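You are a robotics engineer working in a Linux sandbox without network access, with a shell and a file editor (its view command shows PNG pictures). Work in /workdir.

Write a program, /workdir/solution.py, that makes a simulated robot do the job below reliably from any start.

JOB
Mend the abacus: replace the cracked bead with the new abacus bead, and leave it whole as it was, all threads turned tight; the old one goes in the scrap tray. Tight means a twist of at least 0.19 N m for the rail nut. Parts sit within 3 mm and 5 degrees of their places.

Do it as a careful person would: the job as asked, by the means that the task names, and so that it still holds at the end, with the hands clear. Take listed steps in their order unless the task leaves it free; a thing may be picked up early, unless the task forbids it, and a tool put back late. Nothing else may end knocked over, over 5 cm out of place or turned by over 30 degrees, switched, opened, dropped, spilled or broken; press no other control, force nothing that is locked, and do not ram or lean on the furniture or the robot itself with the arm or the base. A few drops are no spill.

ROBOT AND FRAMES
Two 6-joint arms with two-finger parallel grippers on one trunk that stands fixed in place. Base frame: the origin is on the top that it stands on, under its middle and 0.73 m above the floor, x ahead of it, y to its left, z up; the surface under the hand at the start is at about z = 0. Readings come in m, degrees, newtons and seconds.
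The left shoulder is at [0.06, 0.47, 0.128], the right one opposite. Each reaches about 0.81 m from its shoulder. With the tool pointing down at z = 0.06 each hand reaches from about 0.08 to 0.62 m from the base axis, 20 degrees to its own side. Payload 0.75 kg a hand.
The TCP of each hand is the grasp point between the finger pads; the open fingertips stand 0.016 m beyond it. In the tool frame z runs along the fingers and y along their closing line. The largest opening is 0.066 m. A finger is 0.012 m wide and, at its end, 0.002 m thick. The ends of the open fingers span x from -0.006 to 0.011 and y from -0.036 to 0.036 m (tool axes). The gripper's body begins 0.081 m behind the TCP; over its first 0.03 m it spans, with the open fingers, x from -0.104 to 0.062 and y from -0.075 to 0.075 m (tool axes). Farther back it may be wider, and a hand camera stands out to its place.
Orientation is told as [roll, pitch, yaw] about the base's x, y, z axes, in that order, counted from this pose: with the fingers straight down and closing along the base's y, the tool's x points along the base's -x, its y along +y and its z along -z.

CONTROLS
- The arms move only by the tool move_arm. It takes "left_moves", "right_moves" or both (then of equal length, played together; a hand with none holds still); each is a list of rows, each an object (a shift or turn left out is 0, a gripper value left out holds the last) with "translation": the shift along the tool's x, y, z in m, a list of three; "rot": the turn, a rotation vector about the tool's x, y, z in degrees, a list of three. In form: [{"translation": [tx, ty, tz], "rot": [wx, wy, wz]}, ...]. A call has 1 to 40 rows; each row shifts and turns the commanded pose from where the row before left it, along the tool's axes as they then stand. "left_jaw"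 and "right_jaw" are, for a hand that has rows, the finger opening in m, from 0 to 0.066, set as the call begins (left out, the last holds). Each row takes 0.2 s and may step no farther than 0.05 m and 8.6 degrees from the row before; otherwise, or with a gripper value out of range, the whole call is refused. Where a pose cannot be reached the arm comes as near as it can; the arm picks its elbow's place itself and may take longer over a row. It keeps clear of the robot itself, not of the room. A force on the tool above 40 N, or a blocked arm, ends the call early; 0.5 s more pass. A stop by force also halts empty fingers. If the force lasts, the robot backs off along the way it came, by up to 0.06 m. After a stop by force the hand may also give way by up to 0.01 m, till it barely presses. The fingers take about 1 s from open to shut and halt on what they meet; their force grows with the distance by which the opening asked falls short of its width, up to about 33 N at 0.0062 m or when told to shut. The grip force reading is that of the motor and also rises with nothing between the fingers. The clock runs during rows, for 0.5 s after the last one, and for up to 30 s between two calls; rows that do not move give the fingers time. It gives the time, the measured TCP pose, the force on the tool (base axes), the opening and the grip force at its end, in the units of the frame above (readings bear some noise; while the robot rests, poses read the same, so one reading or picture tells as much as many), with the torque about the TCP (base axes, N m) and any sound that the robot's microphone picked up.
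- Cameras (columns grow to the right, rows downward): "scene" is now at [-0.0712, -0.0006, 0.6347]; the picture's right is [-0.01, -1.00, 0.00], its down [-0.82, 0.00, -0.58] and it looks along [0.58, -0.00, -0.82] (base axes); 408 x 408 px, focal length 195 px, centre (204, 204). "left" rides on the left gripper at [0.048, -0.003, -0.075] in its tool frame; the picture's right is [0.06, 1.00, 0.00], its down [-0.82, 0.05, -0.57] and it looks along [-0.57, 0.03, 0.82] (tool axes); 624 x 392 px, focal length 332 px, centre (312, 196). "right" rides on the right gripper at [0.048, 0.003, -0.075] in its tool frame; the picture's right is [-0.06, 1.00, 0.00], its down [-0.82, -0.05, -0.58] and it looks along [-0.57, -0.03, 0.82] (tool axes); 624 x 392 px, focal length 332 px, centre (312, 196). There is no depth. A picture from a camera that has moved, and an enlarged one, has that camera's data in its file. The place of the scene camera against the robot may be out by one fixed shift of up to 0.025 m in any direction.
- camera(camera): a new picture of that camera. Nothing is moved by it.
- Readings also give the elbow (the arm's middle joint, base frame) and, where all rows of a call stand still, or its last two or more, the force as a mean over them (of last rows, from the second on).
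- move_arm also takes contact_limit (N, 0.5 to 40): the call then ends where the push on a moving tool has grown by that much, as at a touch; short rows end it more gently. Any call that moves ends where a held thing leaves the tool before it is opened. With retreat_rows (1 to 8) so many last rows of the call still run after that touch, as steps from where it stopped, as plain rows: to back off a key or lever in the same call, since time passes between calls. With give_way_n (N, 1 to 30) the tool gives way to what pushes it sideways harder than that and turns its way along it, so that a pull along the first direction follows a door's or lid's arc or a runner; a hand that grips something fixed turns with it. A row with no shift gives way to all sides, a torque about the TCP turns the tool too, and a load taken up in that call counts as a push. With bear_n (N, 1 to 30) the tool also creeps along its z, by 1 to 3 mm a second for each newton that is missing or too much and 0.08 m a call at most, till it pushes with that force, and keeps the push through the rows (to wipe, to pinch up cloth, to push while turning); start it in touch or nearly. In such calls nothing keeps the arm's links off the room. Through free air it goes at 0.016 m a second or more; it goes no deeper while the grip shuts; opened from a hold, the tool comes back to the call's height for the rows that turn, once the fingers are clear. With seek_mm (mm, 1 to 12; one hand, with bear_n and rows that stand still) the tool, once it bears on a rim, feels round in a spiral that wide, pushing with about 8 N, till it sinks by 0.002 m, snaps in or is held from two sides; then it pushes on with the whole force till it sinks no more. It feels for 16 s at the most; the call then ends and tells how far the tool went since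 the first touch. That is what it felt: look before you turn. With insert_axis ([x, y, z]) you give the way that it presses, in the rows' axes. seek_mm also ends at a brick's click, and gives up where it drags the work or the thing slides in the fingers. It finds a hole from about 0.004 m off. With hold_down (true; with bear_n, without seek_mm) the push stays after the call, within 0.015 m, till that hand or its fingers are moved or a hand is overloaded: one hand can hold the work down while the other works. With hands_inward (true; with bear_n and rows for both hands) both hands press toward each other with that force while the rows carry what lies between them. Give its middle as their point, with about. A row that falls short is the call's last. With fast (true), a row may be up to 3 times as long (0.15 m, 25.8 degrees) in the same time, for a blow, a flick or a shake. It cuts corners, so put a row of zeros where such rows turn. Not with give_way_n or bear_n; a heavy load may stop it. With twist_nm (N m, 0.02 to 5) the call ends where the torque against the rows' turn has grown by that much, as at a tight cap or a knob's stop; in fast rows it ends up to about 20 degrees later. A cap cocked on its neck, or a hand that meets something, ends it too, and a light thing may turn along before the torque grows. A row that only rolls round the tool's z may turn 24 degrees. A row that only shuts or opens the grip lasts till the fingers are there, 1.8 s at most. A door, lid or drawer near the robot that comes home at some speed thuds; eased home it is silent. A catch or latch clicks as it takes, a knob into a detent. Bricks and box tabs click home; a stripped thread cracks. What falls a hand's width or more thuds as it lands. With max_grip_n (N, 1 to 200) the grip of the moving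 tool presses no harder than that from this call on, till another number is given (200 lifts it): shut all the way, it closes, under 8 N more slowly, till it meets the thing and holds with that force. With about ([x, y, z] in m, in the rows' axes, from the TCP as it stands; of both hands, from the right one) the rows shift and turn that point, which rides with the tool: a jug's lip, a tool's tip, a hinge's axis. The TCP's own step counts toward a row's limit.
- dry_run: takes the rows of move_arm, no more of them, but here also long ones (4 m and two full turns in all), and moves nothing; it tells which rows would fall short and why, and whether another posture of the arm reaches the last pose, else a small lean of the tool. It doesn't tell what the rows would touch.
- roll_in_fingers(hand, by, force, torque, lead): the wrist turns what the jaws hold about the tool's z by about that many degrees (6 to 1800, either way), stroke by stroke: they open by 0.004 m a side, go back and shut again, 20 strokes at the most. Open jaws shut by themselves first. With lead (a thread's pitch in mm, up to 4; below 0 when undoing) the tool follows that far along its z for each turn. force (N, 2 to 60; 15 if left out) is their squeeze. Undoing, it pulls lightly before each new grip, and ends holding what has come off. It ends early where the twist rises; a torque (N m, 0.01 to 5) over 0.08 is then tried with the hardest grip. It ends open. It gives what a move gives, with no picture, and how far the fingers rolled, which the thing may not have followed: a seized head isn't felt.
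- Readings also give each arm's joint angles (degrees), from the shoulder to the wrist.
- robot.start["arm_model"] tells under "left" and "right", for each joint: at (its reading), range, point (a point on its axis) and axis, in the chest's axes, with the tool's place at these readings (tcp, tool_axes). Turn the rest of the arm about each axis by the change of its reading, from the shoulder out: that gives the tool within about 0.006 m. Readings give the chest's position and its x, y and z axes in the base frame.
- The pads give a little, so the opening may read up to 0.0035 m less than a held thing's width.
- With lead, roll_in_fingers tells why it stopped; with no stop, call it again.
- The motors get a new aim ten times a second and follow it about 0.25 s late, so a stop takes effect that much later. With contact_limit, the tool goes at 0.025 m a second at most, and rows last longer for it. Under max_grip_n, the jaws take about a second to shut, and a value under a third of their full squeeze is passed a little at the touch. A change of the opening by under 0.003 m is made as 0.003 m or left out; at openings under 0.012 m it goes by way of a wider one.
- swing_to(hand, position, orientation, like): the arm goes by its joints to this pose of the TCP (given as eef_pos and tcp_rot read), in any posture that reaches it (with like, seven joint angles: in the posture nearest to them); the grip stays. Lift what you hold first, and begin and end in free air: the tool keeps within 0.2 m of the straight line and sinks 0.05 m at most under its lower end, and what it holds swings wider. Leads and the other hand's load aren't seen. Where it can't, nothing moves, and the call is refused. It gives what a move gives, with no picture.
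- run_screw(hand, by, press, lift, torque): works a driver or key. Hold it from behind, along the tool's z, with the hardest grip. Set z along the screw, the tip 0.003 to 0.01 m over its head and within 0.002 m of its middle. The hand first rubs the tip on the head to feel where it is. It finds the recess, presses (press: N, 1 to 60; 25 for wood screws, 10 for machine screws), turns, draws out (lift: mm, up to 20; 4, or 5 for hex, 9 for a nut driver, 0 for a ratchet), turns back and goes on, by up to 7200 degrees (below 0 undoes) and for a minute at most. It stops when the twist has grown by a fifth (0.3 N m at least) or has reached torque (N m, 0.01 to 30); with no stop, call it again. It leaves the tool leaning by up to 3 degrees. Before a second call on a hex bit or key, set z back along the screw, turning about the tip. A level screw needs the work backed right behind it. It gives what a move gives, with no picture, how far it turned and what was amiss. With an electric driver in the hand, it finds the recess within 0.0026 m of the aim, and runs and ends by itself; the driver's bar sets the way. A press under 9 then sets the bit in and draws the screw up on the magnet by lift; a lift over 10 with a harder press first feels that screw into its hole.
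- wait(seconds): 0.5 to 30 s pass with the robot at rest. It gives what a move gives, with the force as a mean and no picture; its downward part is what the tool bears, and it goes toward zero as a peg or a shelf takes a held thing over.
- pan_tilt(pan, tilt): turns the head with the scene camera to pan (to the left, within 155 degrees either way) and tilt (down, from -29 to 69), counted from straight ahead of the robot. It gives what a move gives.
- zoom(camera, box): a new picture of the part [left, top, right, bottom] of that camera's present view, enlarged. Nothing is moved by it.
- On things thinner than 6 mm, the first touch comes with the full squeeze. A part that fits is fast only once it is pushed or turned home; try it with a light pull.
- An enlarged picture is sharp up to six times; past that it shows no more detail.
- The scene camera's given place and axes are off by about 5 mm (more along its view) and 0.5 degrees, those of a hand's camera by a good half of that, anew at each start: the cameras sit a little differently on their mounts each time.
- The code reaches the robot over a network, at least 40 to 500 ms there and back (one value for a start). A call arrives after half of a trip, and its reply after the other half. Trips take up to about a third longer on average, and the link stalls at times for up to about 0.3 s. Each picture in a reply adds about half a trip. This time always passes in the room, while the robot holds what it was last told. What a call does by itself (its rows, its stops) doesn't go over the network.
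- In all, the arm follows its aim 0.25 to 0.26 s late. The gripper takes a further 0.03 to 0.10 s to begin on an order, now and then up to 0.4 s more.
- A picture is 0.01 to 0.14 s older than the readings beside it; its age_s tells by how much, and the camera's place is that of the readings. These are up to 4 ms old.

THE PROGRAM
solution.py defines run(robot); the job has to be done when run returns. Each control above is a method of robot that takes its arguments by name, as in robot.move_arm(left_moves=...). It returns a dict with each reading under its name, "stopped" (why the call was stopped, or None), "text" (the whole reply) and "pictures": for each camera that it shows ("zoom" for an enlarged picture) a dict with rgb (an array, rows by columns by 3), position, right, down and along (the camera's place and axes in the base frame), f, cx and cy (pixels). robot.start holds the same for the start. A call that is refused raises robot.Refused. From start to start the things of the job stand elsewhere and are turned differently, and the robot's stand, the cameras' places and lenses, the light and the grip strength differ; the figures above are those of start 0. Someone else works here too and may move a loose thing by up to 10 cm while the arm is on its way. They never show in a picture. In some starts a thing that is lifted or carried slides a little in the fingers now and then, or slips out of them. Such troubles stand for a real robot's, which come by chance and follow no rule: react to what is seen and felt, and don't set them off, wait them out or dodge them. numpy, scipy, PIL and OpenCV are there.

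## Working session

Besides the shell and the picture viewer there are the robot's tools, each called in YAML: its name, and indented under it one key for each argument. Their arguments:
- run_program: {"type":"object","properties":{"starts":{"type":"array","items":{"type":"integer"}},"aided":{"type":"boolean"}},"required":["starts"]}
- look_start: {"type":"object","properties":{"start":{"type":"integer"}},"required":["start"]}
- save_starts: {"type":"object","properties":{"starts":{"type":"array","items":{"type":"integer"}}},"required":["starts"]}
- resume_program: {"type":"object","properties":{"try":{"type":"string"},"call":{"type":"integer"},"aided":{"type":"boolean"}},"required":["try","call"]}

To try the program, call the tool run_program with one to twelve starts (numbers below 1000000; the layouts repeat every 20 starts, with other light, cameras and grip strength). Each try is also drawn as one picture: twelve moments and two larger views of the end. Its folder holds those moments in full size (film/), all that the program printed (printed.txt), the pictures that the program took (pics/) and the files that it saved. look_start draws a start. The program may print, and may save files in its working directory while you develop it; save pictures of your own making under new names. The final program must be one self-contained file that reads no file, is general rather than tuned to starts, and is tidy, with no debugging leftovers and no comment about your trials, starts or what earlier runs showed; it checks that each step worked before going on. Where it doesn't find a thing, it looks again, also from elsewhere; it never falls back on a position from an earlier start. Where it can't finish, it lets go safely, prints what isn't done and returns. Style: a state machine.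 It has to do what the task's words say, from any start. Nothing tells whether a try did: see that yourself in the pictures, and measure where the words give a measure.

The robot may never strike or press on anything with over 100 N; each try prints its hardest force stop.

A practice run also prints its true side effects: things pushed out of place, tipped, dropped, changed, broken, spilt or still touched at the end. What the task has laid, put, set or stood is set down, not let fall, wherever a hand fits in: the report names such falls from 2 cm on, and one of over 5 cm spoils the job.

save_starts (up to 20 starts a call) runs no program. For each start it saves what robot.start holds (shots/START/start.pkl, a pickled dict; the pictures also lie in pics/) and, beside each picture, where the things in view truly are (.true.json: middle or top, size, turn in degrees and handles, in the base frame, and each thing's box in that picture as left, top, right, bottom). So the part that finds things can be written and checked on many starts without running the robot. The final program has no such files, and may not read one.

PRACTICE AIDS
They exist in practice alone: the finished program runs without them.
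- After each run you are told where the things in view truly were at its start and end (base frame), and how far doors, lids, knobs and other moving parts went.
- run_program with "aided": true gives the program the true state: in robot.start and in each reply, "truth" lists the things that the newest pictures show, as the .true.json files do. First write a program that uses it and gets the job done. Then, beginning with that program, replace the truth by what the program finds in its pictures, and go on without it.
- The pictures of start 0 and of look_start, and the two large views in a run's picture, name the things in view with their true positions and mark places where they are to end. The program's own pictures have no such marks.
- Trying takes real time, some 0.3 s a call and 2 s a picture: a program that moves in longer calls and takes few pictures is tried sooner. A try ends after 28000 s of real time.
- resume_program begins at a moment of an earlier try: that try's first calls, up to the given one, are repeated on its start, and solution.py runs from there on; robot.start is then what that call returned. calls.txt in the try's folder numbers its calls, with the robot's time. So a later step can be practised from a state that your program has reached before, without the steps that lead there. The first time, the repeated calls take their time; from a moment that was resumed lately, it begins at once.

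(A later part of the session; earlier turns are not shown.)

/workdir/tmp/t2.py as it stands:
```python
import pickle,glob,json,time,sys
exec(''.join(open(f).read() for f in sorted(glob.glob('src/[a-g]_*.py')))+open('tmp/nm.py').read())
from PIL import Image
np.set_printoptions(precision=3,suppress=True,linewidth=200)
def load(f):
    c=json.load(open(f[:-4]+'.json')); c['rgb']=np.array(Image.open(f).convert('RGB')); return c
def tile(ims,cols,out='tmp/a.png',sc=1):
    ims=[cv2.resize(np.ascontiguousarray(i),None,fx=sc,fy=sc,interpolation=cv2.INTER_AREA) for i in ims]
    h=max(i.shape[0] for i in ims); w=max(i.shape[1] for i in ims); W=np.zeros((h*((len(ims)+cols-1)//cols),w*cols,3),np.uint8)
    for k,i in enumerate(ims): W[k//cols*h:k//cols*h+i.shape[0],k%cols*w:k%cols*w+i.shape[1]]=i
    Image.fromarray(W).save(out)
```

```bash
cd /workdir && cat src/b_vision.py src/z_debug.py src/x_tight.py
```

```text
# ---------------------------------------------------------------- shapes
TABLE, DARK, WOOD, BEAD, BRASS, KNURL, STEEL, CANE, GREY, HOLE, PLAIN = range(11)
TINT = np.array([[125, 148, 125], [55, 46, 42], [185, 145, 95], [140, 75, 28], [165, 118, 25], [110, 85, 20],
                 [130, 125, 122], [150, 130, 80], [115, 108, 105], [20, 15, 10], [0, 0, 0]], float)
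KIND = np.array([0, 1, 2, 2, 2, 2, 3, 3, 4, 1, 3])      # green, dark, warm, anything, not green

# The abacus in its own axes: x runs along the rail, and the origin is on the table under its middle.
FRAME_X, FRAME_Y, POST_X, BOARD_Z, BEAM_Z = .1039, .01495, .088, .0077, .065
RAIL_Z, RAIL_H, BEAD_H, NUT_H = .149, .014, .017, .015
ROD_GAP, ROD_TOP, STUD_X, STUD_TOP = .034, .1582, .096, .174
RODS, TIERS = range(-2, 3), range(4)


class Shape:
    """Boxes and turned solids with upright axes, and the edges that they show."""

    def __init__(self):
        self.boxes, self.bands, self.lines, self.rings = [], [], [], []

    def box(self, a, b, material):
        lo, hi = np.minimum(a, b), np.maximum(a, b)
        self.boxes.append([*lo, *hi, material])
        for k in range(3):
            for pick in ((0, 0), (0, 1), (1, 0), (1, 1)):
                p = np.where(np.insert(pick, k, 0), hi, lo)
                self.lines.append([p, np.where(np.arange(3) == k, hi, p)])
        return self

    def lathe(self, at, profile, materials):
        x, y, z = at
        for (r0, z0), (r1, z1), material in zip(profile, profile[1:], np.resize(materials, len(profile))):
            self.bands.append([x, y, r0, r1, z + z0, z + z1, material])
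        self.rings += [[x, y, z + h, r] for r, h in profile if r > 0]
        return self

    def spot(self, at, radius, material):
        return self.lathe(at, [(radius, 2e-5), (0, 2e-5)], material)

    def bead(self, at, material=BEAD):
        self.lathe(at, [(0, 0), (.0068, 0), (.014, .0061), (.014, .0109), (.0068, BEAD_H), (0, BEAD_H)], material)
        return self.spot(np.add(at, (0, 0, BEAD_H)), .0035, HOLE)

    def cracked(self, at):
        return self.bead(at, GREY)

    def nut(self, at):
        profile = [(0, 0), (.009, 0), (.009, .005), (.0121, .005), (.0121, NUT_H), (0, NUT_H)]
        self.lathe(at, profile, [BRASS, KNURL])
        return self.spot(np.add(at, (0, 0, NUT_H)), .0033, HOLE).spot(np.add(at, (0, 0, -4e-5)), .0033, HOLE)

    def rail(self, at):
        top, half = np.add(at, (0, 0, RAIL_H)), np.array([FRAME_X, FRAME_Y, 0])
        self.box(np.subtract(at, half), top + half, DARK)
        for rod in RODS:
            self.spot(top + (rod * ROD_GAP, 0, 0), .003, HOLE)
        for end in (-1, 1):
            self.spot(top + (end * STUD_X, 0, 0), .0034, HOLE)
        return self

    def stand(self):
        self.box((-.1396, -.0448, 0), (.1396, .0448, BOARD_Z), WOOD)
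        for end in (-1, 1):
            self.box((end * FRAME_X, -FRAME_Y, BOARD_Z), (end * .1168, FRAME_Y, .057), WOOD)
            for face in (-1, 1):
                self.box((end * .0821, face * FRAME_Y, BOARD_Z), (end * .1168, face * .0272, .057), WOOD)
                self.spot((end * .13, face * .034, BOARD_Z), .0035, PLAIN)
        return self

    def frame(self, parts):
        """The frame with its rods and studs, and the given parts at their places on it."""
        self.box((-POST_X, -FRAME_Y, BOARD_Z), (POST_X, FRAME_Y, .024), DARK)
        self.box((-POST_X, -.012, .053), (POST_X, .012, BEAM_Z), PLAIN)
        for end in (-1, 1):
            self.box((end * POST_X, -FRAME_Y, BOARD_Z), (end * FRAME_X, FRAME_Y, RAIL_Z), DARK)
            self.lathe((end * STUD_X, 0, 0), [(.003, RAIL_Z), (.003, STUD_TOP - .0015), (.00205, STUD_TOP), (0, STUD_TOP)], STEEL)
        for rod in RODS:
            self.lathe((rod * ROD_GAP, 0, 0), [(.00255, .024), (.00255, ROD_TOP - .0045), (.0013, ROD_TOP), (0, ROD_TOP)], CANE)
            self.bead((rod * ROD_GAP, 0, .024))
        for part in parts:
            getattr(self, part.kind)(part.home)
        return self

    def cast(self, eye, rays):
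        """How far along each ray from the eye the shape is met, and the material there."""
        hits, materials = [np.full((len(rays), 1), np.inf)], [[TABLE]]
        with np.errstate(divide='ignore', invalid='ignore'):
            if self.boxes:
                B = np.array(self.boxes)
                a, b = ((B[None, :, k:k + 3] - eye) / rays[:, None] for k in (0, 3))
                enter, leave = np.minimum(a, b).max(2), np.maximum(a, b).min(2)
                hits.append(np.where((enter < leave) & (enter > 0), enter, np.inf))
                materials.append(B[:, 6])
            if self.bands:
                B = np.array(self.bands)
                flat = B[:, 4] == B[:, 5]
                dx, dy, dz = rays.T[:, :, None]
                x, y, r0, r1, z0, z1, material = B[flat].T
                t = (z0 - eye[2]) / dz
                r = np.hypot(eye[0] - x + t * dx, eye[1] - y + t * dy)
                hits.append(np.where(((r - r0) * (r - r1) <= 0) & (t > 0), t, np.inf))
                materials.append(material)
                x, y, r0, r1, z0, z1, material = B[~flat].T
                slope = (r1 - r0) / (z1 - z0)
                ex, ey, er = eye[0] - x, eye[1] - y, r0 + slope * (eye[2] - z0)
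                a = dx * dx + dy * dy - (slope * dz) ** 2
                b = ex * dx + ey * dy - er * slope * dz
                t = (-b - np.sqrt(b * b - a * (ex * ex + ey * ey - er * er))) / a
                z = eye[2] + t * dz
                hits.append(np.where(((z - z0) * (z - z1) <= 0) & (t > 0), t, np.inf))
                materials.append(material)
        hits = np.hstack(hits)
        first = hits.argmin(1)
        return hits[np.arange(len(rays)), first], np.concatenate(materials).astype(int)[first]

    def outline(self, eye, step):
        """Points on edges and contours, about the angle `step` apart as seen from the eye, with their tangents."""
        lines, points, tangents = list(self.lines), [], []
        for x, y, r0, r1, z0, z1, _ in self.bands:
            away = np.hypot(eye[0] - x, eye[1] - y) + 1e-9
            c = 2 if z0 == z1 else (r0 + (r1 - r0) * (eye[2] - z0) / (z1 - z0)) / away
            if abs(c) < 1:
                for a in np.arctan2(eye[1] - y, eye[0] - x) + np.array([-1, 1]) * np.arccos(c):
                    lines.append([np.array([x + r * np.cos(a), y + r * np.sin(a), z]) for r, z in ((r0, z0), (r1, z1))])
        for a, b in lines:
            n = min(int(np.arccos(min(1, unit(a - eye) @ unit(b - eye))) / step / 1.5), 120)
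            points.append(a + (b - a) * ((np.arange(n) + .5) / max(n, 1))[:, None])
            tangents.append(np.tile(unit(b - a), (n, 1)))
        for x, y, z, r in self.rings:
            n = int(np.clip(6.3 * r / np.linalg.norm(eye - (x, y, z)) / step, 8, 120))
            a = np.arange(n) * 2 * np.pi / n
            points.append(np.c_[x + r * np.cos(a), y + r * np.sin(a), np.full(n, z)])
            tangents.append(np.c_[-np.sin(a), np.cos(a), 0 * a])
        return np.vstack(points), np.vstack(tangents)


# ---------------------------------------------------------------- pictures
FINGER_EDGES = np.array([[[7.50, 0, 18.74], [15.11, 16.42, -19.06]],
                         [[7.13, 0, 14.36], [-1.70, -.18, 13.94]],
                         [[-1.58, -.05, 13.19], [-22.75, 5.88, -44.33]]]) / 1000


def step(x, width):
    return 1 / (1 + np.exp(np.clip(-x / width, -30, 30)))


class Picture:
    """One picture with its lens; points are given in the camera's axes."""

    def __init__(self, shot, table=None):
        self.rgb = shot['rgb'].astype(np.float32)
        self.f, self.centre = shot['f'], np.array([shot['cx'], shot['cy']]) - .5
        U, _, V = np.linalg.svd(np.array([shot['right'], shot['down'], shot['along']]).T)
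        self.told = pose(shot['position'], U @ V)
        self.size = np.array(self.rgb.shape[1::-1])
        self.blind = np.zeros(self.rgb.shape[:2], np.uint8)
        self.table = self.table_colour() if table is None else table
        logs = np.log((cv2.GaussianBlur(self.rgb, (0, 0), 1) + 6) / (self.table + 6)).astype(np.float32)
        self.light, self.red, self.blue = logs[..., 1], logs[..., 0] - logs[..., 1], logs[..., 2] - logs[..., 1]
        self.green = step(.11 - self.red, .02) * step(self.light + 1, .1)
        self.scarlet = step(self.red - .65, .05) * step(self.blue + .15, .04) * step(self.light + self.red + .7, .1)
        warm = step(self.red - self.blue - .52, .06) * step(self.light + self.red + 1, .1) * step(-self.blue - .1, .04)
        other = (1 - self.green) * (1 - warm)
        dark = other * (1 - self.scarlet) * step(-.3 - self.light, .1)
        self.kinds = np.dstack([self.green + .6 * (other - dark), dark, warm, 0 * warm + .5, other * (1 - self.scarlet)])

    def table_colour(self):
        c = self.rgb[::4, ::4].reshape(-1, 3) + 1
        c = c[c[:, 1] > 60]
        red = np.log(c[:, 0] / c[:, 1])
        return np.median(c[red < np.percentile(red, 5) + .06], 0)

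    def pixels(self, X):
        return self.f * X[..., :2] / np.maximum(X[..., 2:], 1e-3) + self.centre

    def rays(self, u):
        u = np.asarray(u, float)
        return unit(np.concatenate([(u - self.centre) / self.f, np.ones_like(u[..., :1])], -1))

    def shows(self, u, margin=3):
        inside = ((u > margin) & (u < self.size - 1 - margin)).all(-1)
        k = np.clip(u, 0, self.size - 1).astype(int)
        return inside & (self.blind[k[..., 1], k[..., 0]] == 0)

    def colours(self, u):
        u = np.asarray(u, np.float32)
        return cv2.remap(self.rgb, u[..., 0], u[..., 1], cv2.INTER_LINEAR, borderMode=cv2.BORDER_REPLICATE)

    def hide_fingers(self, mount, width):
        (a0, a1), (b0, b1), (c0, c1) = FINGER_EDGES
        for side in (-1, 1):
            corners = np.array([a1, b0, b1, c1, c1 + (0, 0, -.015), (0, .09, -.06), (.03, .09, -.045), (.024, .02, -.036)])
            u = self.pixels(apply(inv(mount), (corners + (0, width / 2, 0)) * (1, side, 1)))
            cv2.fillPoly(self.blind, [np.round(u).astype(np.int32)], 1)
        self.blind = cv2.dilate(self.blind, np.ones((3, 3), np.uint8), iterations=int(self.f / 332 * 2 + 3))

    def edges(self, u, normals, contrast, reach):
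        """Offsets along the normals to the edges that have the given colour steps (any step where that is zero)."""
        offsets = np.arange(-reach - 3, reach + 3.1, .5)
        grid = u[:, None] + normals[:, None] * offsets[:, None]
        along = normals[:, None, ::-1] * (1, -1)
        profile = sum(self.colours(grid + k * along) for k in (-1, 0, 1)) / 3
        slope = ndimage.gaussian_filter1d(profile, 1.8, axis=1, order=1) * 2
        signed = np.abs(contrast).sum(1) > 0
        strength = np.where(signed[:, None], (slope * unit(contrast)[:, None]).sum(2), np.linalg.norm(slope, axis=2))
        before, middle, after = strength[:, 5:-7], strength[:, 6:-6], strength[:, 7:-5]
        peaks = np.where((middle >= before) & (middle > after), np.minimum(middle, 25 + .1 * middle), 0)
        at = np.arange(len(u)), (peaks * np.exp(-.7 * (offsets[6:-6] / reach) ** 2)).argmax(1)
        fine = .25 * (before[at] - after[at]) / (before[at] - 2 * middle[at] + after[at] - 1e-6)
        return offsets[6:-6][at[1]] + np.clip(fine, -.25, .25), peaks[at]


# ---------------------------------------------------------------- fitting shapes to pictures
def trace(bodies, eye, rays):
    """The nearest of the (shape, pose) bodies along each ray: distance, material and body."""
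    hits = [shape.cast(apply(inv(T), eye), rays @ T[:3, :3]) for shape, T in bodies]
    depth, material = np.array([h[0] for h in hits]), np.array([h[1] for h in hits])
    first = depth.argmin(0)
    at = first, np.arange(len(rays))
    return depth[at], material[at], first


def pixel_rates(pic, X, pivot, axes):
    """How the pixels of points X move as their body is nudged about the pivot along the given axes."""
    J = np.zeros((len(X), 2, 3))
    J[:, 0, 0] = J[:, 1, 1] = 1
    J[:, :, 2] = -X[:, :2] / X[:, 2:]
    J *= pic.f / X[:, 2, None, None]
    return np.concatenate([J @ axes, np.cross((X - pivot)[:, None], J) @ axes], 2)


class Fit:
    """The pose of a shape in a camera's axes, drawn from its picture and from a guess of known spread.

    The spread is told for shifts along and turns about the shape's own axes, the turns going about `pivot`."""

    def __init__(self, pic, shape, guess, spread, others=(), pivot=(0, 0, 0)):
        self.pic, self.shape, self.others = pic, shape, list(others)
        self.spread, self.pivot, self.axes = np.asarray(spread, float), apply(guess, pivot), guess[:3, :3]
        self.guess, self.T, self.offset = guess, guess, np.zeros(6)
        self.share, self.count, self.information = 0, 0, np.diag(self.spread ** -2)

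    def set(self, offset):
        self.offset = offset
        R = rot(self.axes @ offset[3:])
        self.T = pose(self.pivot - R @ self.pivot + self.axes @ offset[:3], R) @ self.guess

    def rates(self, X):
        return pixel_rates(self.pic, X, self.pivot + self.axes @ self.offset[:3], self.axes)

    def seen(self, u):
        return trace([(self.shape, self.T)] + self.others, np.zeros(3), self.pic.rays(u))

    def visible_edges(self, spacing):
        """Visible edge points in the shape's axes, their normals in the picture and the colour steps across them."""
        pic = self.pic
        points, tangents = self.shape.outline(inv(self.T)[:3, 3], spacing / pic.f)
        X = apply(self.T, points)
        u = pic.pixels(X)
        normals = unit(pic.pixels(apply(self.T, points + 1e-5 * tangents)) - u)[:, ::-1] * (1, -1)
        keep = np.flatnonzero(pic.shows(u) & (X[:, 2] > .02))
        depth, _, _ = self.seen(u[keep])
        keep = keep[depth > np.linalg.norm(X[keep], axis=1) - 2e-4]
        points, u, normals = points[keep], u[keep], normals[keep]
        (_, a, _), (_, b, _) = self.seen(u - 1.5 * normals), self.seen(u + 1.5 * normals)
        keep = (a != PLAIN) & (b != PLAIN) & (a != b)
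        signed = (a != GREY) & (b != GREY) & ~np.isin([a, b], (BRASS, KNURL)).all(0)
        return points[keep], normals[keep], ((TINT[b] - TINT[a]) * signed[:, None])[keep]

    def search(self, scales=(10, 5, 2.5)):
        """Coarse stage: lay the shape's green, dark and warm regions over those of the picture."""
        pic, chance = self.pic, np.random.default_rng(0)
        cloud = np.diag(self.spread ** 2)
        for scale in scales:
            points, normals, _ = self.visible_edges(6)
            if len(points) < 12:
                break
            pick = chance.integers(len(points), size=500)
            u = pic.pixels(apply(self.T, points[pick])) + normals[pick] * scale * chance.choice([-1.5, -.8, .8, 1.5], (500, 1))
            depth, material, body = self.seen(u)
            depth = np.where(np.isfinite(depth), depth, np.linalg.norm(apply(self.T, points[pick]), axis=1))
            keep = (body == 0) & pic.shows(u)
            if keep.sum() < 20:
                break
            u, kind = u[keep], KIND[material[keep]]
            J = self.rates(pic.rays(u) * depth[keep, None]).astype(np.float32)
            maps = cv2.GaussianBlur(np.where(pic.blind[..., None], .5, pic.kinds).astype(np.float32), (0, 0), scale * .4)
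            maps[[0, -1]] = maps[:, [0, -1]] = .5
            best = np.zeros(6)
            for _ in range(3):
                tries = chance.multivariate_normal(best, cloud, 1500)
                tries[0] = best
                v = np.clip(u[..., None] + J @ tries.T.astype(np.float32) + .5, 0, pic.size[:, None] - 1).astype(int)
                score = maps[v[:, 1], v[:, 0], kind[:, None]].mean(0) - .003 * (((self.offset + tries) / self.spread) ** 2).sum(1)
                elite = tries[np.argsort(-score)[:50]]
                best, cloud = elite[:8].mean(0), 1.5 * np.cov(elite.T)
            self.set(self.offset + best)
            cloud = 2 * cloud + np.diag((.03 * self.spread) ** 2)
        return self

    def refine(self, reaches=(5, 3, 2)):
        """Fine stage: pull the shape's edges onto those of the picture."""
        pic = self.pic
        for reach in reaches:
            points, normals, contrast = self.visible_edges(4)
            if len(points) < 12:
                self.share = self.count = 0
                break
            u = pic.pixels(apply(self.T, points))
            offsets, strength = pic.edges(u, normals, contrast, reach)
            found, trust = u + normals * offsets[:, None], np.clip((strength - 2) / 8, 0, 1)
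            for _ in range(6):
                X = apply(self.T, points)
                miss = ((found - pic.pixels(X)) * normals).sum(1)
                J = (self.rates(X) * normals[..., None]).sum(1)
                weight = trust / (1 + (miss / (.25 * reach)) ** 2)
                self.information = (J.T * weight) @ J + np.diag(self.spread ** -2)
                self.set(self.offset + np.linalg.solve(self.information, (J.T * weight) @ miss - self.offset / self.spread ** 2))
            good = (np.abs(miss) < 1.2) & (trust > .1)
            self.share, self.count = good.mean(), good.sum()
        return self

    def likeness(self):
        """How well the picture has the shape's colours just inside its edges."""
        points, normals, _ = self.visible_edges(4)
        u = self.pic.pixels(apply(self.T, np.r_[points, points])) + 5 * np.r_[normals, -normals]
        _, material, body = self.seen(u)
        keep = (body == 0) & (material != TABLE) & (material != HOLE) & self.pic.shows(u)
        x, y = u[keep].round().astype(int).T
        return self.pic.kinds[y, x, KIND[np.where(material == DARK, GREY, material)[keep]]].mean() if keep.any() else 0


def fit_mount(nominal, pictures, opening):
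    """The camera's true pose on the hand, from the edges of the fingers in its pictures."""
    spread = np.array([.002] * 3 + [.005] * 3)
    a, b = FINGER_EDGES[:, 0, None], FINGER_EDGES[:, 1, None]
    points = (a + (b - a) * np.linspace(.1, .9, 14)[:, None]).reshape(-1, 3)
    tangents = np.repeat(b - a, 14, 1).reshape(-1, 3)
    offset = np.zeros(6)
    for reach in (22, 12, 6, 3, 3):
        rows = []
        T = inv(nudged(nominal, offset))
        for pic in pictures:
            for side in (-1, 1):
                place = lambda P: apply(T, (P + (0, opening / 2, 0)) * (1, side, 1))
                X = place(points)
                u = pic.pixels(X)
                normals = unit(pic.pixels(place(points + 1e-3 * tangents)) - u)[:, ::-1] * (1, -1)
                normals *= np.sign(((u - pic.pixels(place(np.array([0, .006, -.005])))) * normals).sum(1))[:, None]
                miss, strength = pic.edges(u, normals, np.ones((len(u), 3)), reach)
                J = -(pixel_rates(pic, X, np.zeros(3), T[:3, :3]) * normals[..., None]).sum(1)
                rows.append(np.c_[J, miss, strength > 12][pic.shows(u)])
        rows = np.vstack(rows)
        J, miss, trust = rows[:, :6], rows[:, 6], rows[:, 7]
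        change = np.zeros(6)
        for k in range(12):
            weight = 4 * trust / (1 + ((miss - J @ change) / max(.5, reach * .7 ** k)) ** 2)
            change = np.linalg.solve((J.T * weight) @ J + np.diag(spread ** -2), (J.T * weight) @ miss - offset / spread ** 2)
        offset += change
    return nudged(nominal, offset)


# ================= development only: logging layer
import pickle, traceback, time as _time
np.set_printoptions(precision=2, suppress=True, linewidth=220)
_D = dict(t=0, n=0, log=None, pics=[], job=None, calls=0, recs=[])
def LOG(*a):
    if _D['log']: _D['log'].write('%6.1f ' % _D['t'] + ' '.join(str(x) for x in a) + '\n'); _D['log'].flush()
def _wrap(cls, name, after=None, before=None):
    f = getattr(cls, name)
    def g(self, *a, **k):
        if before: before(self, *a, **k)
        r = f(self, *a, **k)
        if after: after(self, r, *a, **k)
        return r
    g.__name__ = name; setattr(cls, name, g)
def _mm(v): return np.asarray(v) * 1000
def _g(d): return '%s %s' % (_mm(d[:3]), np.degrees(d[3:]))
def _flush():
    for pic in _D['pics']:
        im = np.where(pic.blind[..., None], pic.rgb * .7 + [0, 0, 50], pic.rgb).astype(np.uint8)
        for u, good in pic.marks.values():
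            for a, ok in zip(u.round().astype(int), good):
                if 0 <= a[0] < im.shape[1] and 0 <= a[1] < im.shape[0]: cv2.circle(im, tuple(a.tolist()), 1, (0, 255, 255) if ok else (255, 0, 255), -1)
        cv2.imwrite('v%03d.jpg' % pic.n, im[..., ::-1], [cv2.IMWRITE_JPEG_QUALITY, 88])
    _D['pics'] = []
def _pic(self, r, *a, **k):
    if len(_D['pics']) > 3: _flush()
    _D['n'] += 1; self.n = _D['n']; self.marks = {}; _D['pics'].append(self)
_wrap(Picture, '__init__', _pic)
def _refined(self, r, *a, **k):
    P, N, C = self.visible_edges(4)
    if len(P) >= 12:
        u = self.pic.pixels(apply(self.T, P)); o, s = self.pic.edges(u, N, C, 2)
        self.pic.marks[len(self.shape.bands) > 20] = (u, (np.abs(o) < 1.2) & (s > 3))
    LOG('      fit v%03d n%d %.2f %d' % (self.pic.n, len(self.shape.bands), self.share, self.count), _g(self.offset))
_wrap(Fit, 'refine', _refined)
_wrap(Fit, 'likeness', lambda s, r: LOG('      like %.2f' % r))
def _shot(s, r): _D['recs'].append((r.n, s.hand, r.told, s.mount, s.width, s.T, s.belief.abacus, s.hold, s.load and s.load.kind, [(p.kind, p.where, p.home, p.rise, p.T, p.tilt) for p in _D['job'].eyes.parts]))
_wrap(Arm, 'picture', _shot)
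def _read(s, r, reply):
    _D['t'] = reply.get('time_s', 0); _D['last'] = reply
    if _D['t'] > _D.get('cap', 1350): raise RuntimeError('time cap')
    if reply.get('stopped'): LOG('   STOP', reply['stopped'], 'w', s.width)
    for l in reply.get('text', '').split('\n'):
        if 'sound' in l or 'short' in l: LOG('   TEXT', l[:200])
_wrap(Arm, 'read', _read)
def _settle0(s, T, *a, **k): s._m = s.miss(s.within_reach(T))[0]; s._t = _D['t']
_wrap(Arm, 'settle', lambda s, r, T, *a, **k: LOG('    settle', r, '%.1fs' % (_D['t'] - s._t), _mm(s._m[:3]), '->', _g(s.miss(s.within_reach(T))[0])), _settle0)
_wrap(Arm, 'line', lambda s, r, T, *a, **k: LOG('    line', _mm(T[:3, 3]).round(), 'miss', _g(s.miss(s.within_reach(T))[0])))
_wrap(Arm, 'shut', lambda s, r, *a: LOG('    shut', a, 'w', s.width, 'z %.1f' % (1000 * s.T[2, 3])))
_wrap(Arm, 'roll_to', lambda s, r, *a: LOG('    roll z %.1f J6 %.0f' % (1000 * s.T[2, 3], np.degrees(s.q[5]))))
_wrap(Arm, 'wring', lambda s, r, *a: LOG('    wring', r, _D['last'].get('fingers rolled'), _D['last'].get('strokes'), 'z %.1f' % (1000 * s.T[2, 3])))
_wrap(Arm, 'slide_in', lambda s, r, T: LOG('    slide', r, '%.1fs' % (_D['t'] - s._t), _mm(s._m[:3]), '->', _g(s.miss(s.within_reach(T))[0])), _settle0)
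_wrap(Arm, 'set_aim', lambda s, r: LOG('    set_aim', np.degrees(s.bias)))
_wrap(Job, 'travel', lambda s, r, T, *a: LOG('   travel', s.arm.hand, _mm(T[:3, 3]).round(), 'yaw %.0f lean %.0f' % (np.degrees(heading(T)), np.degrees(np.arccos(min(1, -s.arm.T[2, 2])))), 'top %.0f' % (1000 * s._top), 'miss', _mm(s.arm.miss(s.arm.within_reach(T))[0][:3])))
_wrap(Planner, 'route', lambda s, r, *a: setattr(_D['job'], '_top', max(W[2, 3] for W in r)))
_wrap(Eyes, 'gauge', lambda s, r, arm, pic: LOG('    gauge', r, _g(gap(arm.hold, arm.load.hold()))))
_wrap(Eyes, 'sight', lambda s, r, *a: LOG('    sight', r, _mm(s.belief.x[:2]), '%.2f' % np.degrees(s.belief.x[2])))
_wrap(Eyes, 'find_on_stud', lambda s, r, arm, pic, nut: LOG('    stud', r, _mm((inv(s.belief.abacus) @ nut.T)[:3, 3] - nut.home)))
_wrap(Eyes, 'find_on_abacus', lambda s, r, arm, pic, part: LOG('    on_abacus', part.where, _mm(part.T[:3, 3])))
_wrap(Eyes, 'load_on_frame', lambda s, r, arm: LOG('    on_frame', None if r is None else (_mm(r[:3, 3]), _mm(apply(r, arm.load.spine[[0, -1]])[:, 2])), 'belief', _mm((inv(s.belief.abacus) @ arm.T @ arm.hold)[:3, 3])))
_wrap(Eyes, 'find_lying', lambda s, r, arm, part: LOG('    lying', r, _mm(part.T[:3, 3]), 'yaw %.1f tilt %.0f' % (np.degrees(heading(part.T)), np.degrees(part.tilt))))
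_wrap(Eyes, 'redness', lambda s, r, *a: LOG('    redness', len(r), sorted((round(float(v), 2), k) for k, v in r.items())[:3]))
_wrap(Eyes, 'scan', lambda s, r, *a: LOG('    scan v%03d tray' % _D['n'], None if s.tray is None else _mm(s.tray[:2, 3]), [(p.name, _mm(p.T[:2, 3])) for p in s.those('lying')]))
_wrap(Eyes, 'in_tray', lambda s, r, *a: LOG('    in_tray', r))
def _state(name):
    def before(s):
        if name != 'choose': LOG(name.upper(), s.part.name if s.part else '', s.arm.hand if s.arm else '')
    _wrap(Job, name, None, before)
for _n in 'survey inspect resight search unscrew lift_nut look_closer take_off set_down pick_up scrap put_on screw_on tighten recover check finish report'.split(): _state(_n)
def _save():
    job = _D['job']; _flush()
    cv2.imwrite('room.png', np.dstack([job.room.bare * 255, job.room.taken * 255, patch(job.belief.abacus, BOARD) * 255]).astype(np.uint8)[::-1, ::-1])
    pickle.dump((_D['recs'], job.belief.x), open('log.pkl', 'wb'))
class _Spy:
    def __init__(s, r): s._r = r
    def __getattr__(s, k): return getattr(s._r, k)
    def camera(s, **k):
        r = s._r.camera(**k); t = r.get('truth') or []
        _D['truth'] = t = t.get('things', []) if isinstance(t, dict) else t
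        odd = [(x['name'][-8:], x['centre'], x.get('tilt')) for x in t if ('bead' in x['name'] or 'nut' in x['name'] or 'rail' in x['name']) and (x.get('tilt') or 0) > 12]
        if odd: LOG('      TRUTH', odd)
        return r
def run(robot):
    _D['log'] = open('log.txt', 'w'); _D['job'] = job = Job(_Spy(robot))
    try: job.run()
    except Exception: LOG(traceback.format_exc()); print(traceback.format_exc()[-700:])
    finally: _save()
    print('t %.0f stops %d' % (_D['t'], job.stops))


class Trial(Job):
    n = 0
    def choose(self):
        if not self.cracked: return self.inspect
        self.n += 1
        if self.n > 4: return self.finish
        self.part = self.eyes.nuts[(self.n - 1) // 2]
        return self.trial
    def curve(self, name, stepdeg, n, limit=9):
        arm = self.arm; out = []; T0 = arm.T; q0 = arm.q[5]
        for k in range(n):
            arm.roll_to(self.aimed - np.radians(stepdeg)); self.aimed -= np.radians(stepdeg)
            d = _mm((arm.T - T0)[:3, 3])
            out.append('%.0f:%.2f(%.1f,%.1f)' % (np.degrees(abs(arm.q[5] - q0)), arm.twist, np.hypot(*d[:2]), d[2]))
            if abs(arm.twist) > limit or np.hypot(*d[:2]) > 5: break
        LOG('CURVE', name, ' '.join(out))
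    def regrip(self, yaw):
        arm = self.arm
        self.swing_open(yaw); arm.settle(self.nut_tool(yaw), .001, .0015, .03, .3, tries=4)
    def step(self, deg, **o):
        arm = self.arm; T, J, _ = arm.chain.forward(arm.aim); change = np.eye(6)[5] * np.radians(deg) * np.sign(J[3:, 5] @ T[:3, 2])
        arm.slack[5] = np.sign(change[5]) * FRICTION[5]; n = int(abs(deg) / 8.01) + 1 if o else 1
        arm.play([{'rot': [0, 0, deg / n]}] * n, arm.aim + change, **o)
    def curve(self, name, deg, n, limit=9):
        arm = self.arm; out = []; T0 = arm.T; q0 = arm.q[5]
        for k in range(n):
            self.step(deg); d = _mm((arm.T - T0)[:3, 3])
            out.append('%.0f:%.2f(%.1f,%.1f)' % (np.degrees(abs(arm.q[5] - q0)), arm.twist, np.hypot(*d[:2]), d[2]))
            if abs(arm.twist) > limit or np.hypot(*d[:2]) > 5: break
        LOG('CURVE', name, ' '.join(out))
    def trial(self):
        nut = self.part; look, low, high = self.plan.stroke(nut)
        self.reach_nut(look); arm = self.arm
        self.turn_nut(low, low + 2.5 - 1.3 * (self.n % 2 == 0))
        self.regrip(high); self.curve('free', 6, 3); arm.shut()
        if self.n % 2:
            self.curve('A', 12, 20, .45)
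        else:
            q0 = arm.q[5]; T0 = arm.T
            try: self.step(240, twist_nm=.2); r = None
            except Stopped as e: r = str(e)
            LOG('CURVE B %.0f:%.2f' % (np.degrees(abs(arm.q[5] - q0)), arm.twist), _mm((arm.T - T0)[:3, 3]), r, _D['last']['text'][:200].replace('\n', ' '))
            arm.open(NUT_JAW); LOG('CURVE   opened', _mm((arm.T - T0)[:3, 3]))
            arm.line(raised(arm.T, .02), free=False); arm.set_aim(); self.reach_nut(look)
        mid = (low + high) / 2
        self.regrip(mid + .4); self.sees_nut(); LOG('CURVE rise %.1f' % (nut.rise * 1000)); arm.settle(self.nut_tool(mid), .001, .0015, .03, .6, tries=4); arm.shut()
        if self.n in (1, 4): self.curve('again', 6, 10, .5)
        else: self.curve('undo', -4, 12)
        arm.open(NUT_JAW)
        return self.choose
    def recover(self):
        Job.recover(self); return self.choose


def run(robot):
    _D['log'] = open('log.txt', 'w'); _D['job'] = job = Trial(robot); _D['cap'] = 480
    try: job.run()
    except Exception: LOG(traceback.format_exc()); print(traceback.format_exc()[-500:])
    finally: _save()
```

```bash
cd /workdir && grep -h "CURVE A\|CURVE again" runs/018_start*/log.txt | cut -c1-420; cat tmp/ed.py; cat tmp/plan.py
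```

```text
  69.3 CURVE A 11:-0.07(0.2,0.0) 23:-0.04(0.4,-0.1) 35:-0.08(0.6,-0.1) 47:-0.03(0.6,-0.1) 59:-0.08(0.6,-0.1) 71:-0.04(0.6,-0.0) 83:-0.05(0.4,-0.0) 95:-0.06(0.8,0.0) 107:-0.09(1.2,0.1) 119:-0.04(1.4,0.2) 131:-0.09(1.7,0.1) 143:-0.10(1.8,0.2) 155:-0.14(1.9,0.3) 167:-0.20(0.5,-0.0) 179:-0.33(0.8,-0.0) 190:-0.50(1.5,0.2)
  80.4 CURVE again 5:-0.50(0.7,-0.2) 11:-0.40(1.6,-0.2) 18:-0.21(1.8,0.1) 24:-0.15(3.3,-0.1) 29:-0.28(4.3,-0.1) 35:-0.38(5.5,-0.1)
 181.4 CURVE A 11:-0.09(0.3,0.3) 24:-0.06(0.4,0.3) 35:-0.06(0.4,0.4) 48:-0.09(0.5,-0.1) 59:-0.06(1.1,-0.4) 71:-0.05(1.2,-0.3) 84:-0.03(1.5,-0.6) 95:-0.07(1.0,1.5) 107:-0.07(0.9,1.4) 119:-0.05(1.5,0.8) 132:-0.11(2.2,0.2) 144:-0.15(2.4,0.1) 155:-0.22(2.2,0.5) 167:-0.36(2.4,0.3) 179:-0.56(2.4,0.2)
 258.0 CURVE again 5:-0.21(0.0,0.0) 12:-0.01(0.2,0.0) 18:-0.25(0.8,0.0) 23:-0.29(0.6,0.1) 29:-0.43(0.5,0.1) 35:-0.48(0.5,0.2) 41:-0.59(0.9,0.3)
  52.1 CURVE A 11:-0.01(0.2,-0.1) 23:-0.04(0.5,-0.1) 35:-0.07(0.8,-0.1) 47:-0.03(1.3,0.1) 59:-0.05(1.5,0.1) 71:-0.01(1.4,0.1) 83:-0.09(1.7,0.1) 95:-0.03(1.7,0.2) 107:-0.04(1.8,0.1) 119:-0.08(2.1,0.2) 131:-0.07(2.5,0.3) 143:-0.08(3.0,0.3) 155:-0.15(3.4,0.3) 167:-0.21(3.7,0.4) 178:-0.29(3.0,0.4) 191:-0.46(2.5,0.1)
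  65.7 CURVE again 5:-0.46(0.2,-0.0) 11:-0.37(0.6,0.1) 17:-0.18(1.8,0.3) 23:-0.22(2.6,0.2) 29:-0.35(3.9,0.1) 35:-0.44(4.7,0.2) 41:-0.36(5.9,0.2)
 156.7 CURVE A 11:-0.04(0.6,-0.0) 23:-0.07(0.6,0.0) 35:-0.06(0.5,-0.2) 47:-0.05(0.7,-0.2) 60:-0.07(0.9,-0.1) 71:-0.06(1.4,0.1) 83:-0.06(1.4,0.1) 95:-0.03(1.5,-0.0) 107:-0.06(1.6,-0.0) 119:-0.09(1.8,-0.1) 131:-0.09(2.1,-0.2) 143:-0.08(2.2,-0.2) 155:-0.25(2.3,-0.1) 167:-0.40(1.8,-0.3) 178:-0.49(2.0,-0.3)
 223.3 CURVE again 5:-0.20(0.5,0.0) 11:-0.01(0.8,0.2) 17:-0.18(0.9,0.2) 23:-0.38(0.8,0.2) 28:-0.43(0.9,0.2) 34:-0.52(1.0,0.2)
  63.6 CURVE A 12:-0.04(0.0,0.0) 23:-0.07(0.0,-0.1) 36:-0.10(0.0,-0.1) 47:-0.07(0.0,-0.1) 59:-0.07(0.0,-0.2) 71:-0.08(0.0,-0.2) 83:-0.09(0.0,-0.2) 95:-0.06(0.0,-0.2) 107:-0.08(0.0,-0.3) 120:-0.08(0.0,-0.3) 131:-0.08(0.1,-0.3) 143:-0.13(0.1,-0.3) 155:-0.28(0.2,-0.4) 167:-0.16(0.5,-0.5) 179:-0.32(0.9,-0.4) 191:-0.48(1.5,-0.2)
  74.5 CURVE again 5:-0.47(0.4,-0.0) 11:-0.43(1.4,0.1) 17:-0.06(1.3,0.1) 23:-0.20(2.3,0.1) 29:-0.26(3.8,0.2) 35:-0.42(5.0,0.3)
 169.3 CURVE A 12:-0.03(0.6,-0.4) 23:-0.07(1.6,-1.2) 35:-0.08(2.3,-1.3) 47:-0.09(2.5,-0.9) 59:-0.08(2.5,-0.9) 72:-0.05(1.8,-0.8) 84:-0.08(1.1,-0.0) 95:-0.05(1.7,-1.5) 107:-0.08(1.7,-1.5) 119:-0.04(1.6,-1.4) 132:-0.10(1.8,-1.3) 143:-0.15(1.9,-1.3) 155:-0.21(1.9,-1.3) 167:-0.30(1.9,-1.2) 179:-0.60(2.1,-1.5)
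 247.1 CURVE again 5:-0.10(0.5,0.1) 12:-0.00(0.3,0.3) 17:-0.31(0.4,0.4) 23:-0.39(0.5,1.2) 29:-0.48(0.4,0.8) 34:-0.55(0.6,0.3)
  54.0 CURVE A 11:-0.06(0.1,0.0) 23:-0.08(0.2,0.0) 36:-0.05(0.2,-0.1) 47:-0.06(0.2,-0.1) 60:-0.07(0.2,-0.1) 71:-0.09(0.3,-0.1) 84:-0.04(0.4,-0.1) 96:-0.05(0.5,-0.1) 107:-0.08(0.5,-0.1) 120:-0.05(0.6,-0.2) 131:-0.09(0.6,-0.2) 143:-0.12(0.5,-0.3) 155:-0.24(0.7,-0.3) 167:-0.41(0.7,-0.3) 179:-0.53(1.3,-0.3)
  69.0 CURVE again 5:-0.35(0.2,-0.0) 12:-0.25(0.3,-0.1) 18:-0.03(0.5,-0.1) 24:-0.11(1.5,0.0) 30:-0.24(1.5,0.1) 35:-0.48(1.1,-0.0) 41:-0.50(1.8,0.0) 47:-0.46(3.1,-0.0) 54:-0.03(3.9,-0.2) 60:-0.19(5.3,0.1)
 174.5 CURVE A 11:-0.06(0.2,0.0) 23:-0.07(0.5,-0.1) 36:-0.04(0.7,-0.0) 47:-0.07(0.7,-0.1) 59:-0.06(0.9,-0.1) 71:-0.03(1.0,-0.2) 83:-0.10(1.1,-0.1) 95:-0.08(1.3,-0.4) 107:-0.07(1.5,-0.4) 119:-0.04(1.7,-0.5) 131:-0.09(1.9,-0.3) 143:-0.14(2.2,-0.3) 155:-0.29(2.2,-0.2) 167:-0.45(2.1,-0.2) 179:-0.34(0.7,-0.4) 191:-0.02(0.4,-0.3) 203:-0.30(0.7,-0.2) 215:-0.32(2.2,-0.2) 227:-0.11(7.3,-0.2)
 242.2 CURVE again 6:-0.08(0.3,-0.0) 11:-0.31(0.5,0.2) 17:-0.37(0.5,0.2) 23:-0.45(0.7,0.1) 29:-0.55(0.9,-0.2)
  69.6 CURVE A 11:-0.06(0.1,-0.1) 23:-0.06(0.4,-0.1) 35:-0.07(0.6,-0.1) 48:-0.08(0.8,-0.3) 59:-0.11(0.9,-0.3) 71:-0.11(1.0,-0.3) 83:-0.03(1.1,-0.3) 95:-0.10(1.2,-0.3) 107:-0.06(1.0,-0.3) 119:-0.07(1.2,-0.2) 131:-0.08(1.1,-0.3) 143:-0.12(1.0,-0.3) 155:-0.33(1.0,-0.3) 167:-0.43(0.9,-0.1) 178:-0.59(1.0,-0.1)
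  80.0 CURVE again 5:-0.35(0.1,-0.0) 11:-0.31(0.3,-0.0) 17:-0.19(0.3,-0.0) 23:-0.03(0.4,-0.0) 29:-0.21(0.5,0.1) 34:-0.58(0.5,0.1)
 147.5 CURVE A 11:-0.08(0.1,0.0) 23:-0.04(0.3,-0.1) 35:-0.05(0.4,-0.1) 47:-0.06(0.5,-0.2) 59:-0.05(0.6,-0.2) 71:-0.11(0.8,-0.2) 83:-0.04(1.1,-0.2) 95:-0.04(1.6,-0.1) 107:-0.03(1.8,-0.1) 119:-0.05(2.1,-0.2) 131:-0.11(2.1,-0.4) 143:-0.10(2.2,-0.4) 155:-0.18(2.2,-0.5) 167:-0.37(2.1,-0.5) 178:-0.51(2.8,-0.6)
 224.5 CURVE again 5:-0.07(0.6,-0.2) 11:-0.17(1.4,-0.1) 17:-0.28(1.4,0.1) 23:-0.32(1.3,0.1) 29:-0.40(1.3,-0.1) 34:-0.45(1.5,0.0) 40:-0.40(2.6,0.2) 47:-0.07(4.3,0.2) 53:-0.14(5.3,0.4)
  74.9 CURVE A 11:-0.08(0.0,-0.1) 23:-0.08(0.1,-0.1) 35:-0.05(0.2,-0.1) 47:-0.04(0.2,-0.1) 59:-0.06(0.3,-0.1) 71:-0.09(0.4,-0.2) 83:-0.08(0.3,-0.2) 95:-0.09(0.3,-0.2) 107:-0.05(0.3,-0.2) 119:-0.05(0.5,-0.2) 131:-0.09(0.5,-0.3) 143:-0.12(0.5,-0.3) 155:-0.23(0.5,-0.3) 167:-0.42(0.4,-0.3) 179:-0.57(0.5,-0.4)
  89.0 CURVE again 5:-0.32(0.7,0.3) 11:-0.25(1.0,0.3) 17:-0.16(1.3,0.3) 24:0.02(1.2,0.3) 29:-0.32(1.5,0.3) 34:-0.60(1.4,0.4)
 208.9 CURVE A 11:-0.07(0.3,0.0) 23:-0.06(0.6,0.0) 36:-0.09(0.8,-0.1) 47:-0.07(1.1,-0.1) 59:-0.03(1.4,0.0) 71:-0.08(1.6,-0.0) 83:-0.10(1.9,0.1) 96:-0.06(2.3,-0.0) 108:-0.05(2.5,-0.1) 119:-0.06(2.8,-0.1) 131:-0.12(3.0,-0.2) 143:-0.11(3.0,-0.2) 155:-0.22(3.0,-0.2) 167:-0.39(2.6,-0.2) 178:-0.52(3.0,-0.2)
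 292.2 CURVE again 5:-0.00(0.5,0.0) 12:-0.09(1.2,-0.1) 17:-0.22(1.5,-0.1) 23:-0.38(1.4,-0.1) 29:-0.42(1.4,-0.1) 35:-0.46(1.8,-0.1) 41:-0.46(2.9,-0.2) 47:-0.25(4.1,-0.3) 54:-0.12(5.4,-0.3)
def sub(f, a, b, n=1):
    s = open(f).read(); assert s.count(a) >= 1, (f, a[:70]); assert n == 0 or s.count(a) == n, (f, a[:70], s.count(a))
    open(f, 'w').write(s.replace(a, b))
def between(f, a, b, new):
    """replace from the start of a up to the start of b"""
    s = open(f).read(); assert s.count(a) == 1, (f, a, s.count(a)); i = s.index(a); j = len(s) if b is None else s.index(b, i + 1)
    open(f, 'w').write(s[:i] + new + s[j:])
exec(open('tmp/t2.py').read())
import collections
class R:
    class Refused(Exception): pass
    def __init__(s, n): s.start = pickle.load(open(f'shots/{n}/start.pkl','rb'))
rng = np.random.default_rng(int(sys.argv[1])); res = collections.Counter()
for n, c in [(0,(.338,.1)),(3,(.188,.15)),(4,(.288,0)),(12,(.238,.05))]:
    job = Job(R(n)); job.belief.x[:3] = *c, -np.pi/2; job.room.bare[:] = (XY[...,0] > -.03) & (XY[...,0] < .6)
    leaf = patch(level((.52,.25)), (.08,.17)); job.room.taken |= leaf; job.room.bare &= ~leaf
    eyes, plan = job.eyes, job.plan; eyes.tray = level((.3,-.2))
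    w = min(job.arms, key=lambda arm: np.linalg.norm(job.belief.abacus[:3,3] - arm.chain.shoulder))
    for p in eyes.parts: p.arm = w
    for k in range(int(sys.argv[2])):
        part = [eyes.nuts[0], eyes.nuts[1], eyes.beads[0,3]][k % 3]
        while True:
            xy = eyes.home(part)[:2,3] + rng.normal(0, .07, 2)
            loc = np.abs(apply(inv(job.belief.abacus), np.r_[xy,0]))
            if xy[0] > .06 and xy[0] < .42 and not (loc[0] < .117+.013 and loc[1] < .027+.013): break
        tilt = rng.choice([0, np.pi/2, np.pi/2, np.pi]) if part.kind == 'nut' else rng.choice([0, .7, np.pi/2])
        part.where, part.T, part.tilt = 'lying', level(xy, rng.uniform(-3.14,3.14), eyes.floor(xy)), tilt
        seq = ['%s %.0f' % (part.kind, np.degrees(tilt))]; t = time.time(); end = 'loop'
        for step_ in range(6):
            g = plan.grasp(part)
            if g is None: end = 'nograsp'; break
            arm, grip, hold = g; arm.load, arm.hold, part.where = part, hold, 'hand'; job.arm = arm
            seq.append('%s p%.0f' % (arm.hand[0], np.degrees(np.arccos(-(part.T @ grip)[2,2]))))
            if arm is part.arm and job.squarely_held(): end = 'ok'; arm.load = None; break
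            spot = plan.spot(arm, eyes.home(part)[:2,3]); arm.load = None
            if spot is None: end = 'nospot'; break
            part.note(spot); part.where = 'lying'; part.T[2,3] = 0
            seq.append('down %.0f' % np.degrees(part.tilt))
            part.tilt = np.round(part.tilt / (np.pi/2)) * np.pi/2
        part.where = 'abacus'; res[end] += 1
        print(n, (apply(inv(job.belief.abacus), np.r_[xy,0])[:2]*1000).round(), end, seq, '%.1fs' % (time.time()-t))
print(res)
```

```bash
cd /workdir; cat st.sh lg.sh; for s in 7 8 12; do echo == $s; tail -n 12 runs/017_start$s/log.txt | cut -c1-200; done
```

```text
#!/bin/sh
# ./st.sh run [from] : compact state sequence
grep -E "^ *[0-9.]+ ([A-Z_]+ |   STOP)" runs/$1/log.txt | awk -v f=${2:-0} '$1>=f' | sed -E 's/ rail nut/N/; s/ left/ L/; s/ right/ R/; s/^ *([0-9]+)\.[0-9] +/\1 /' | cut -c1-70 | awk '{k=$0; sub(/^[0-9]+ /,"",k); if(k==p){n++}else{if(n)printf "(x%d) ",n+1; n=0; printf "| %s ",$0}; p=k} END{if(n)printf "(x%d)",n+1; print ""}'
#!/bin/sh
awk -v a=$2 -v b=$3 '$1>=a && $1<=b' runs/$1/log.txt | grep -v "  fit \|  like " | cut -c1-${4:-150}
== 7
 484.3     lying True [ 435.16 -110.38    0.  ] yaw -0.0 tilt 0
 486.3     line [ 436. -109.   18.] miss [-0.98 -2.06 -0.67] [-0.    0.2  -0.25]
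 487.2     settle True 0.9s [-0.98 -2.06 -0.67] -> [ 0.83 -0.57  0.36] [ 0.45 -0.35 -0.2 ]
 489.0     shut () w 0.0269 z 17.1
 491.0     line [ 436. -109.   58.] miss [ 1.5  -0.06  2.86] [ 0.25 -0.54  0.29]
 491.0       fit v070 n6 1.00 70 [ 0.78 -0.06  1.54] [ 0.32 -0.07  0.  ]
 491.0       like 0.96
 491.0     gauge True [-0.83 -0.01 -1.51] [-0.32 -0.07  0.01]
 491.0 SET_DOWN new bead right
 491.0 FINISH new bead right
 496.8    travel right [ 250. -420.  320.] yaw 17 lean 0 top 320 miss [ 0.5   5.15 -2.43]
 496.8 REPORT new bead right
== 8
 358.4     sight True [237.69  99.34] 269.90
 362.3     settle True 3.9s [ 2.02  0.5  -0.06] -> [0.41 0.18 0.09] [-0.17 -0.11  0.05]
 364.1     shut () w 0.0273 z 99.4
 367.8     line [238.  98. 188.] miss [-0.29 -0.67  3.06] [-0.69 -0.34 -0.19]
 367.8       fit v062 n6 0.99 67 [ 0.24 -0.    0.11] [-0.18 -0.25 -0.  ]
 367.8       like 0.97
 367.8     gauge True [-0.28 -0.03 -0.1 ] [ 0.18 -0.25 -0.01]
 367.8 SCRAP cracked bead left
 367.8 SET_DOWN cracked bead left
 367.8 FINISH cracked bead left
 373.1    travel left [250. 420. 320.] yaw -17 lean 1 top 320 miss [ 0.82 -2.46  0.25]
 373.1 REPORT cracked bead left
== 12
 432.4     sight True [241.6   48.32] 268.92
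 432.4     settle True 0.0s [-0.24  0.71  0.04] -> [-0.24  0.71  0.04] [ 0.32 -0.09 -0.19]
 435.1     shut () w 0.0274 z 99.5
 439.1     line [242.  47. 188.] miss [ 0.08 -0.78 -0.12] [-0.19 -0.29 -0.27]
 439.1       fit v064 n6 0.96 68 [-0.98 -0.01  0.32] [-0.03  0.57  0.  ]
 439.1       like 0.98
 439.1     gauge True [ 1.05 -0.01 -0.35] [ 0.03  0.57 -0.  ]
 439.1 SCRAP cracked bead left
 439.1 SET_DOWN cracked bead left
 439.1 FINISH cracked bead left
 445.0    travel left [250. 420. 320.] yaw -17 lean 0 top 320 miss [ 0.44 -0.93  0.1 ]
 445.0 REPORT cracked bead left
```

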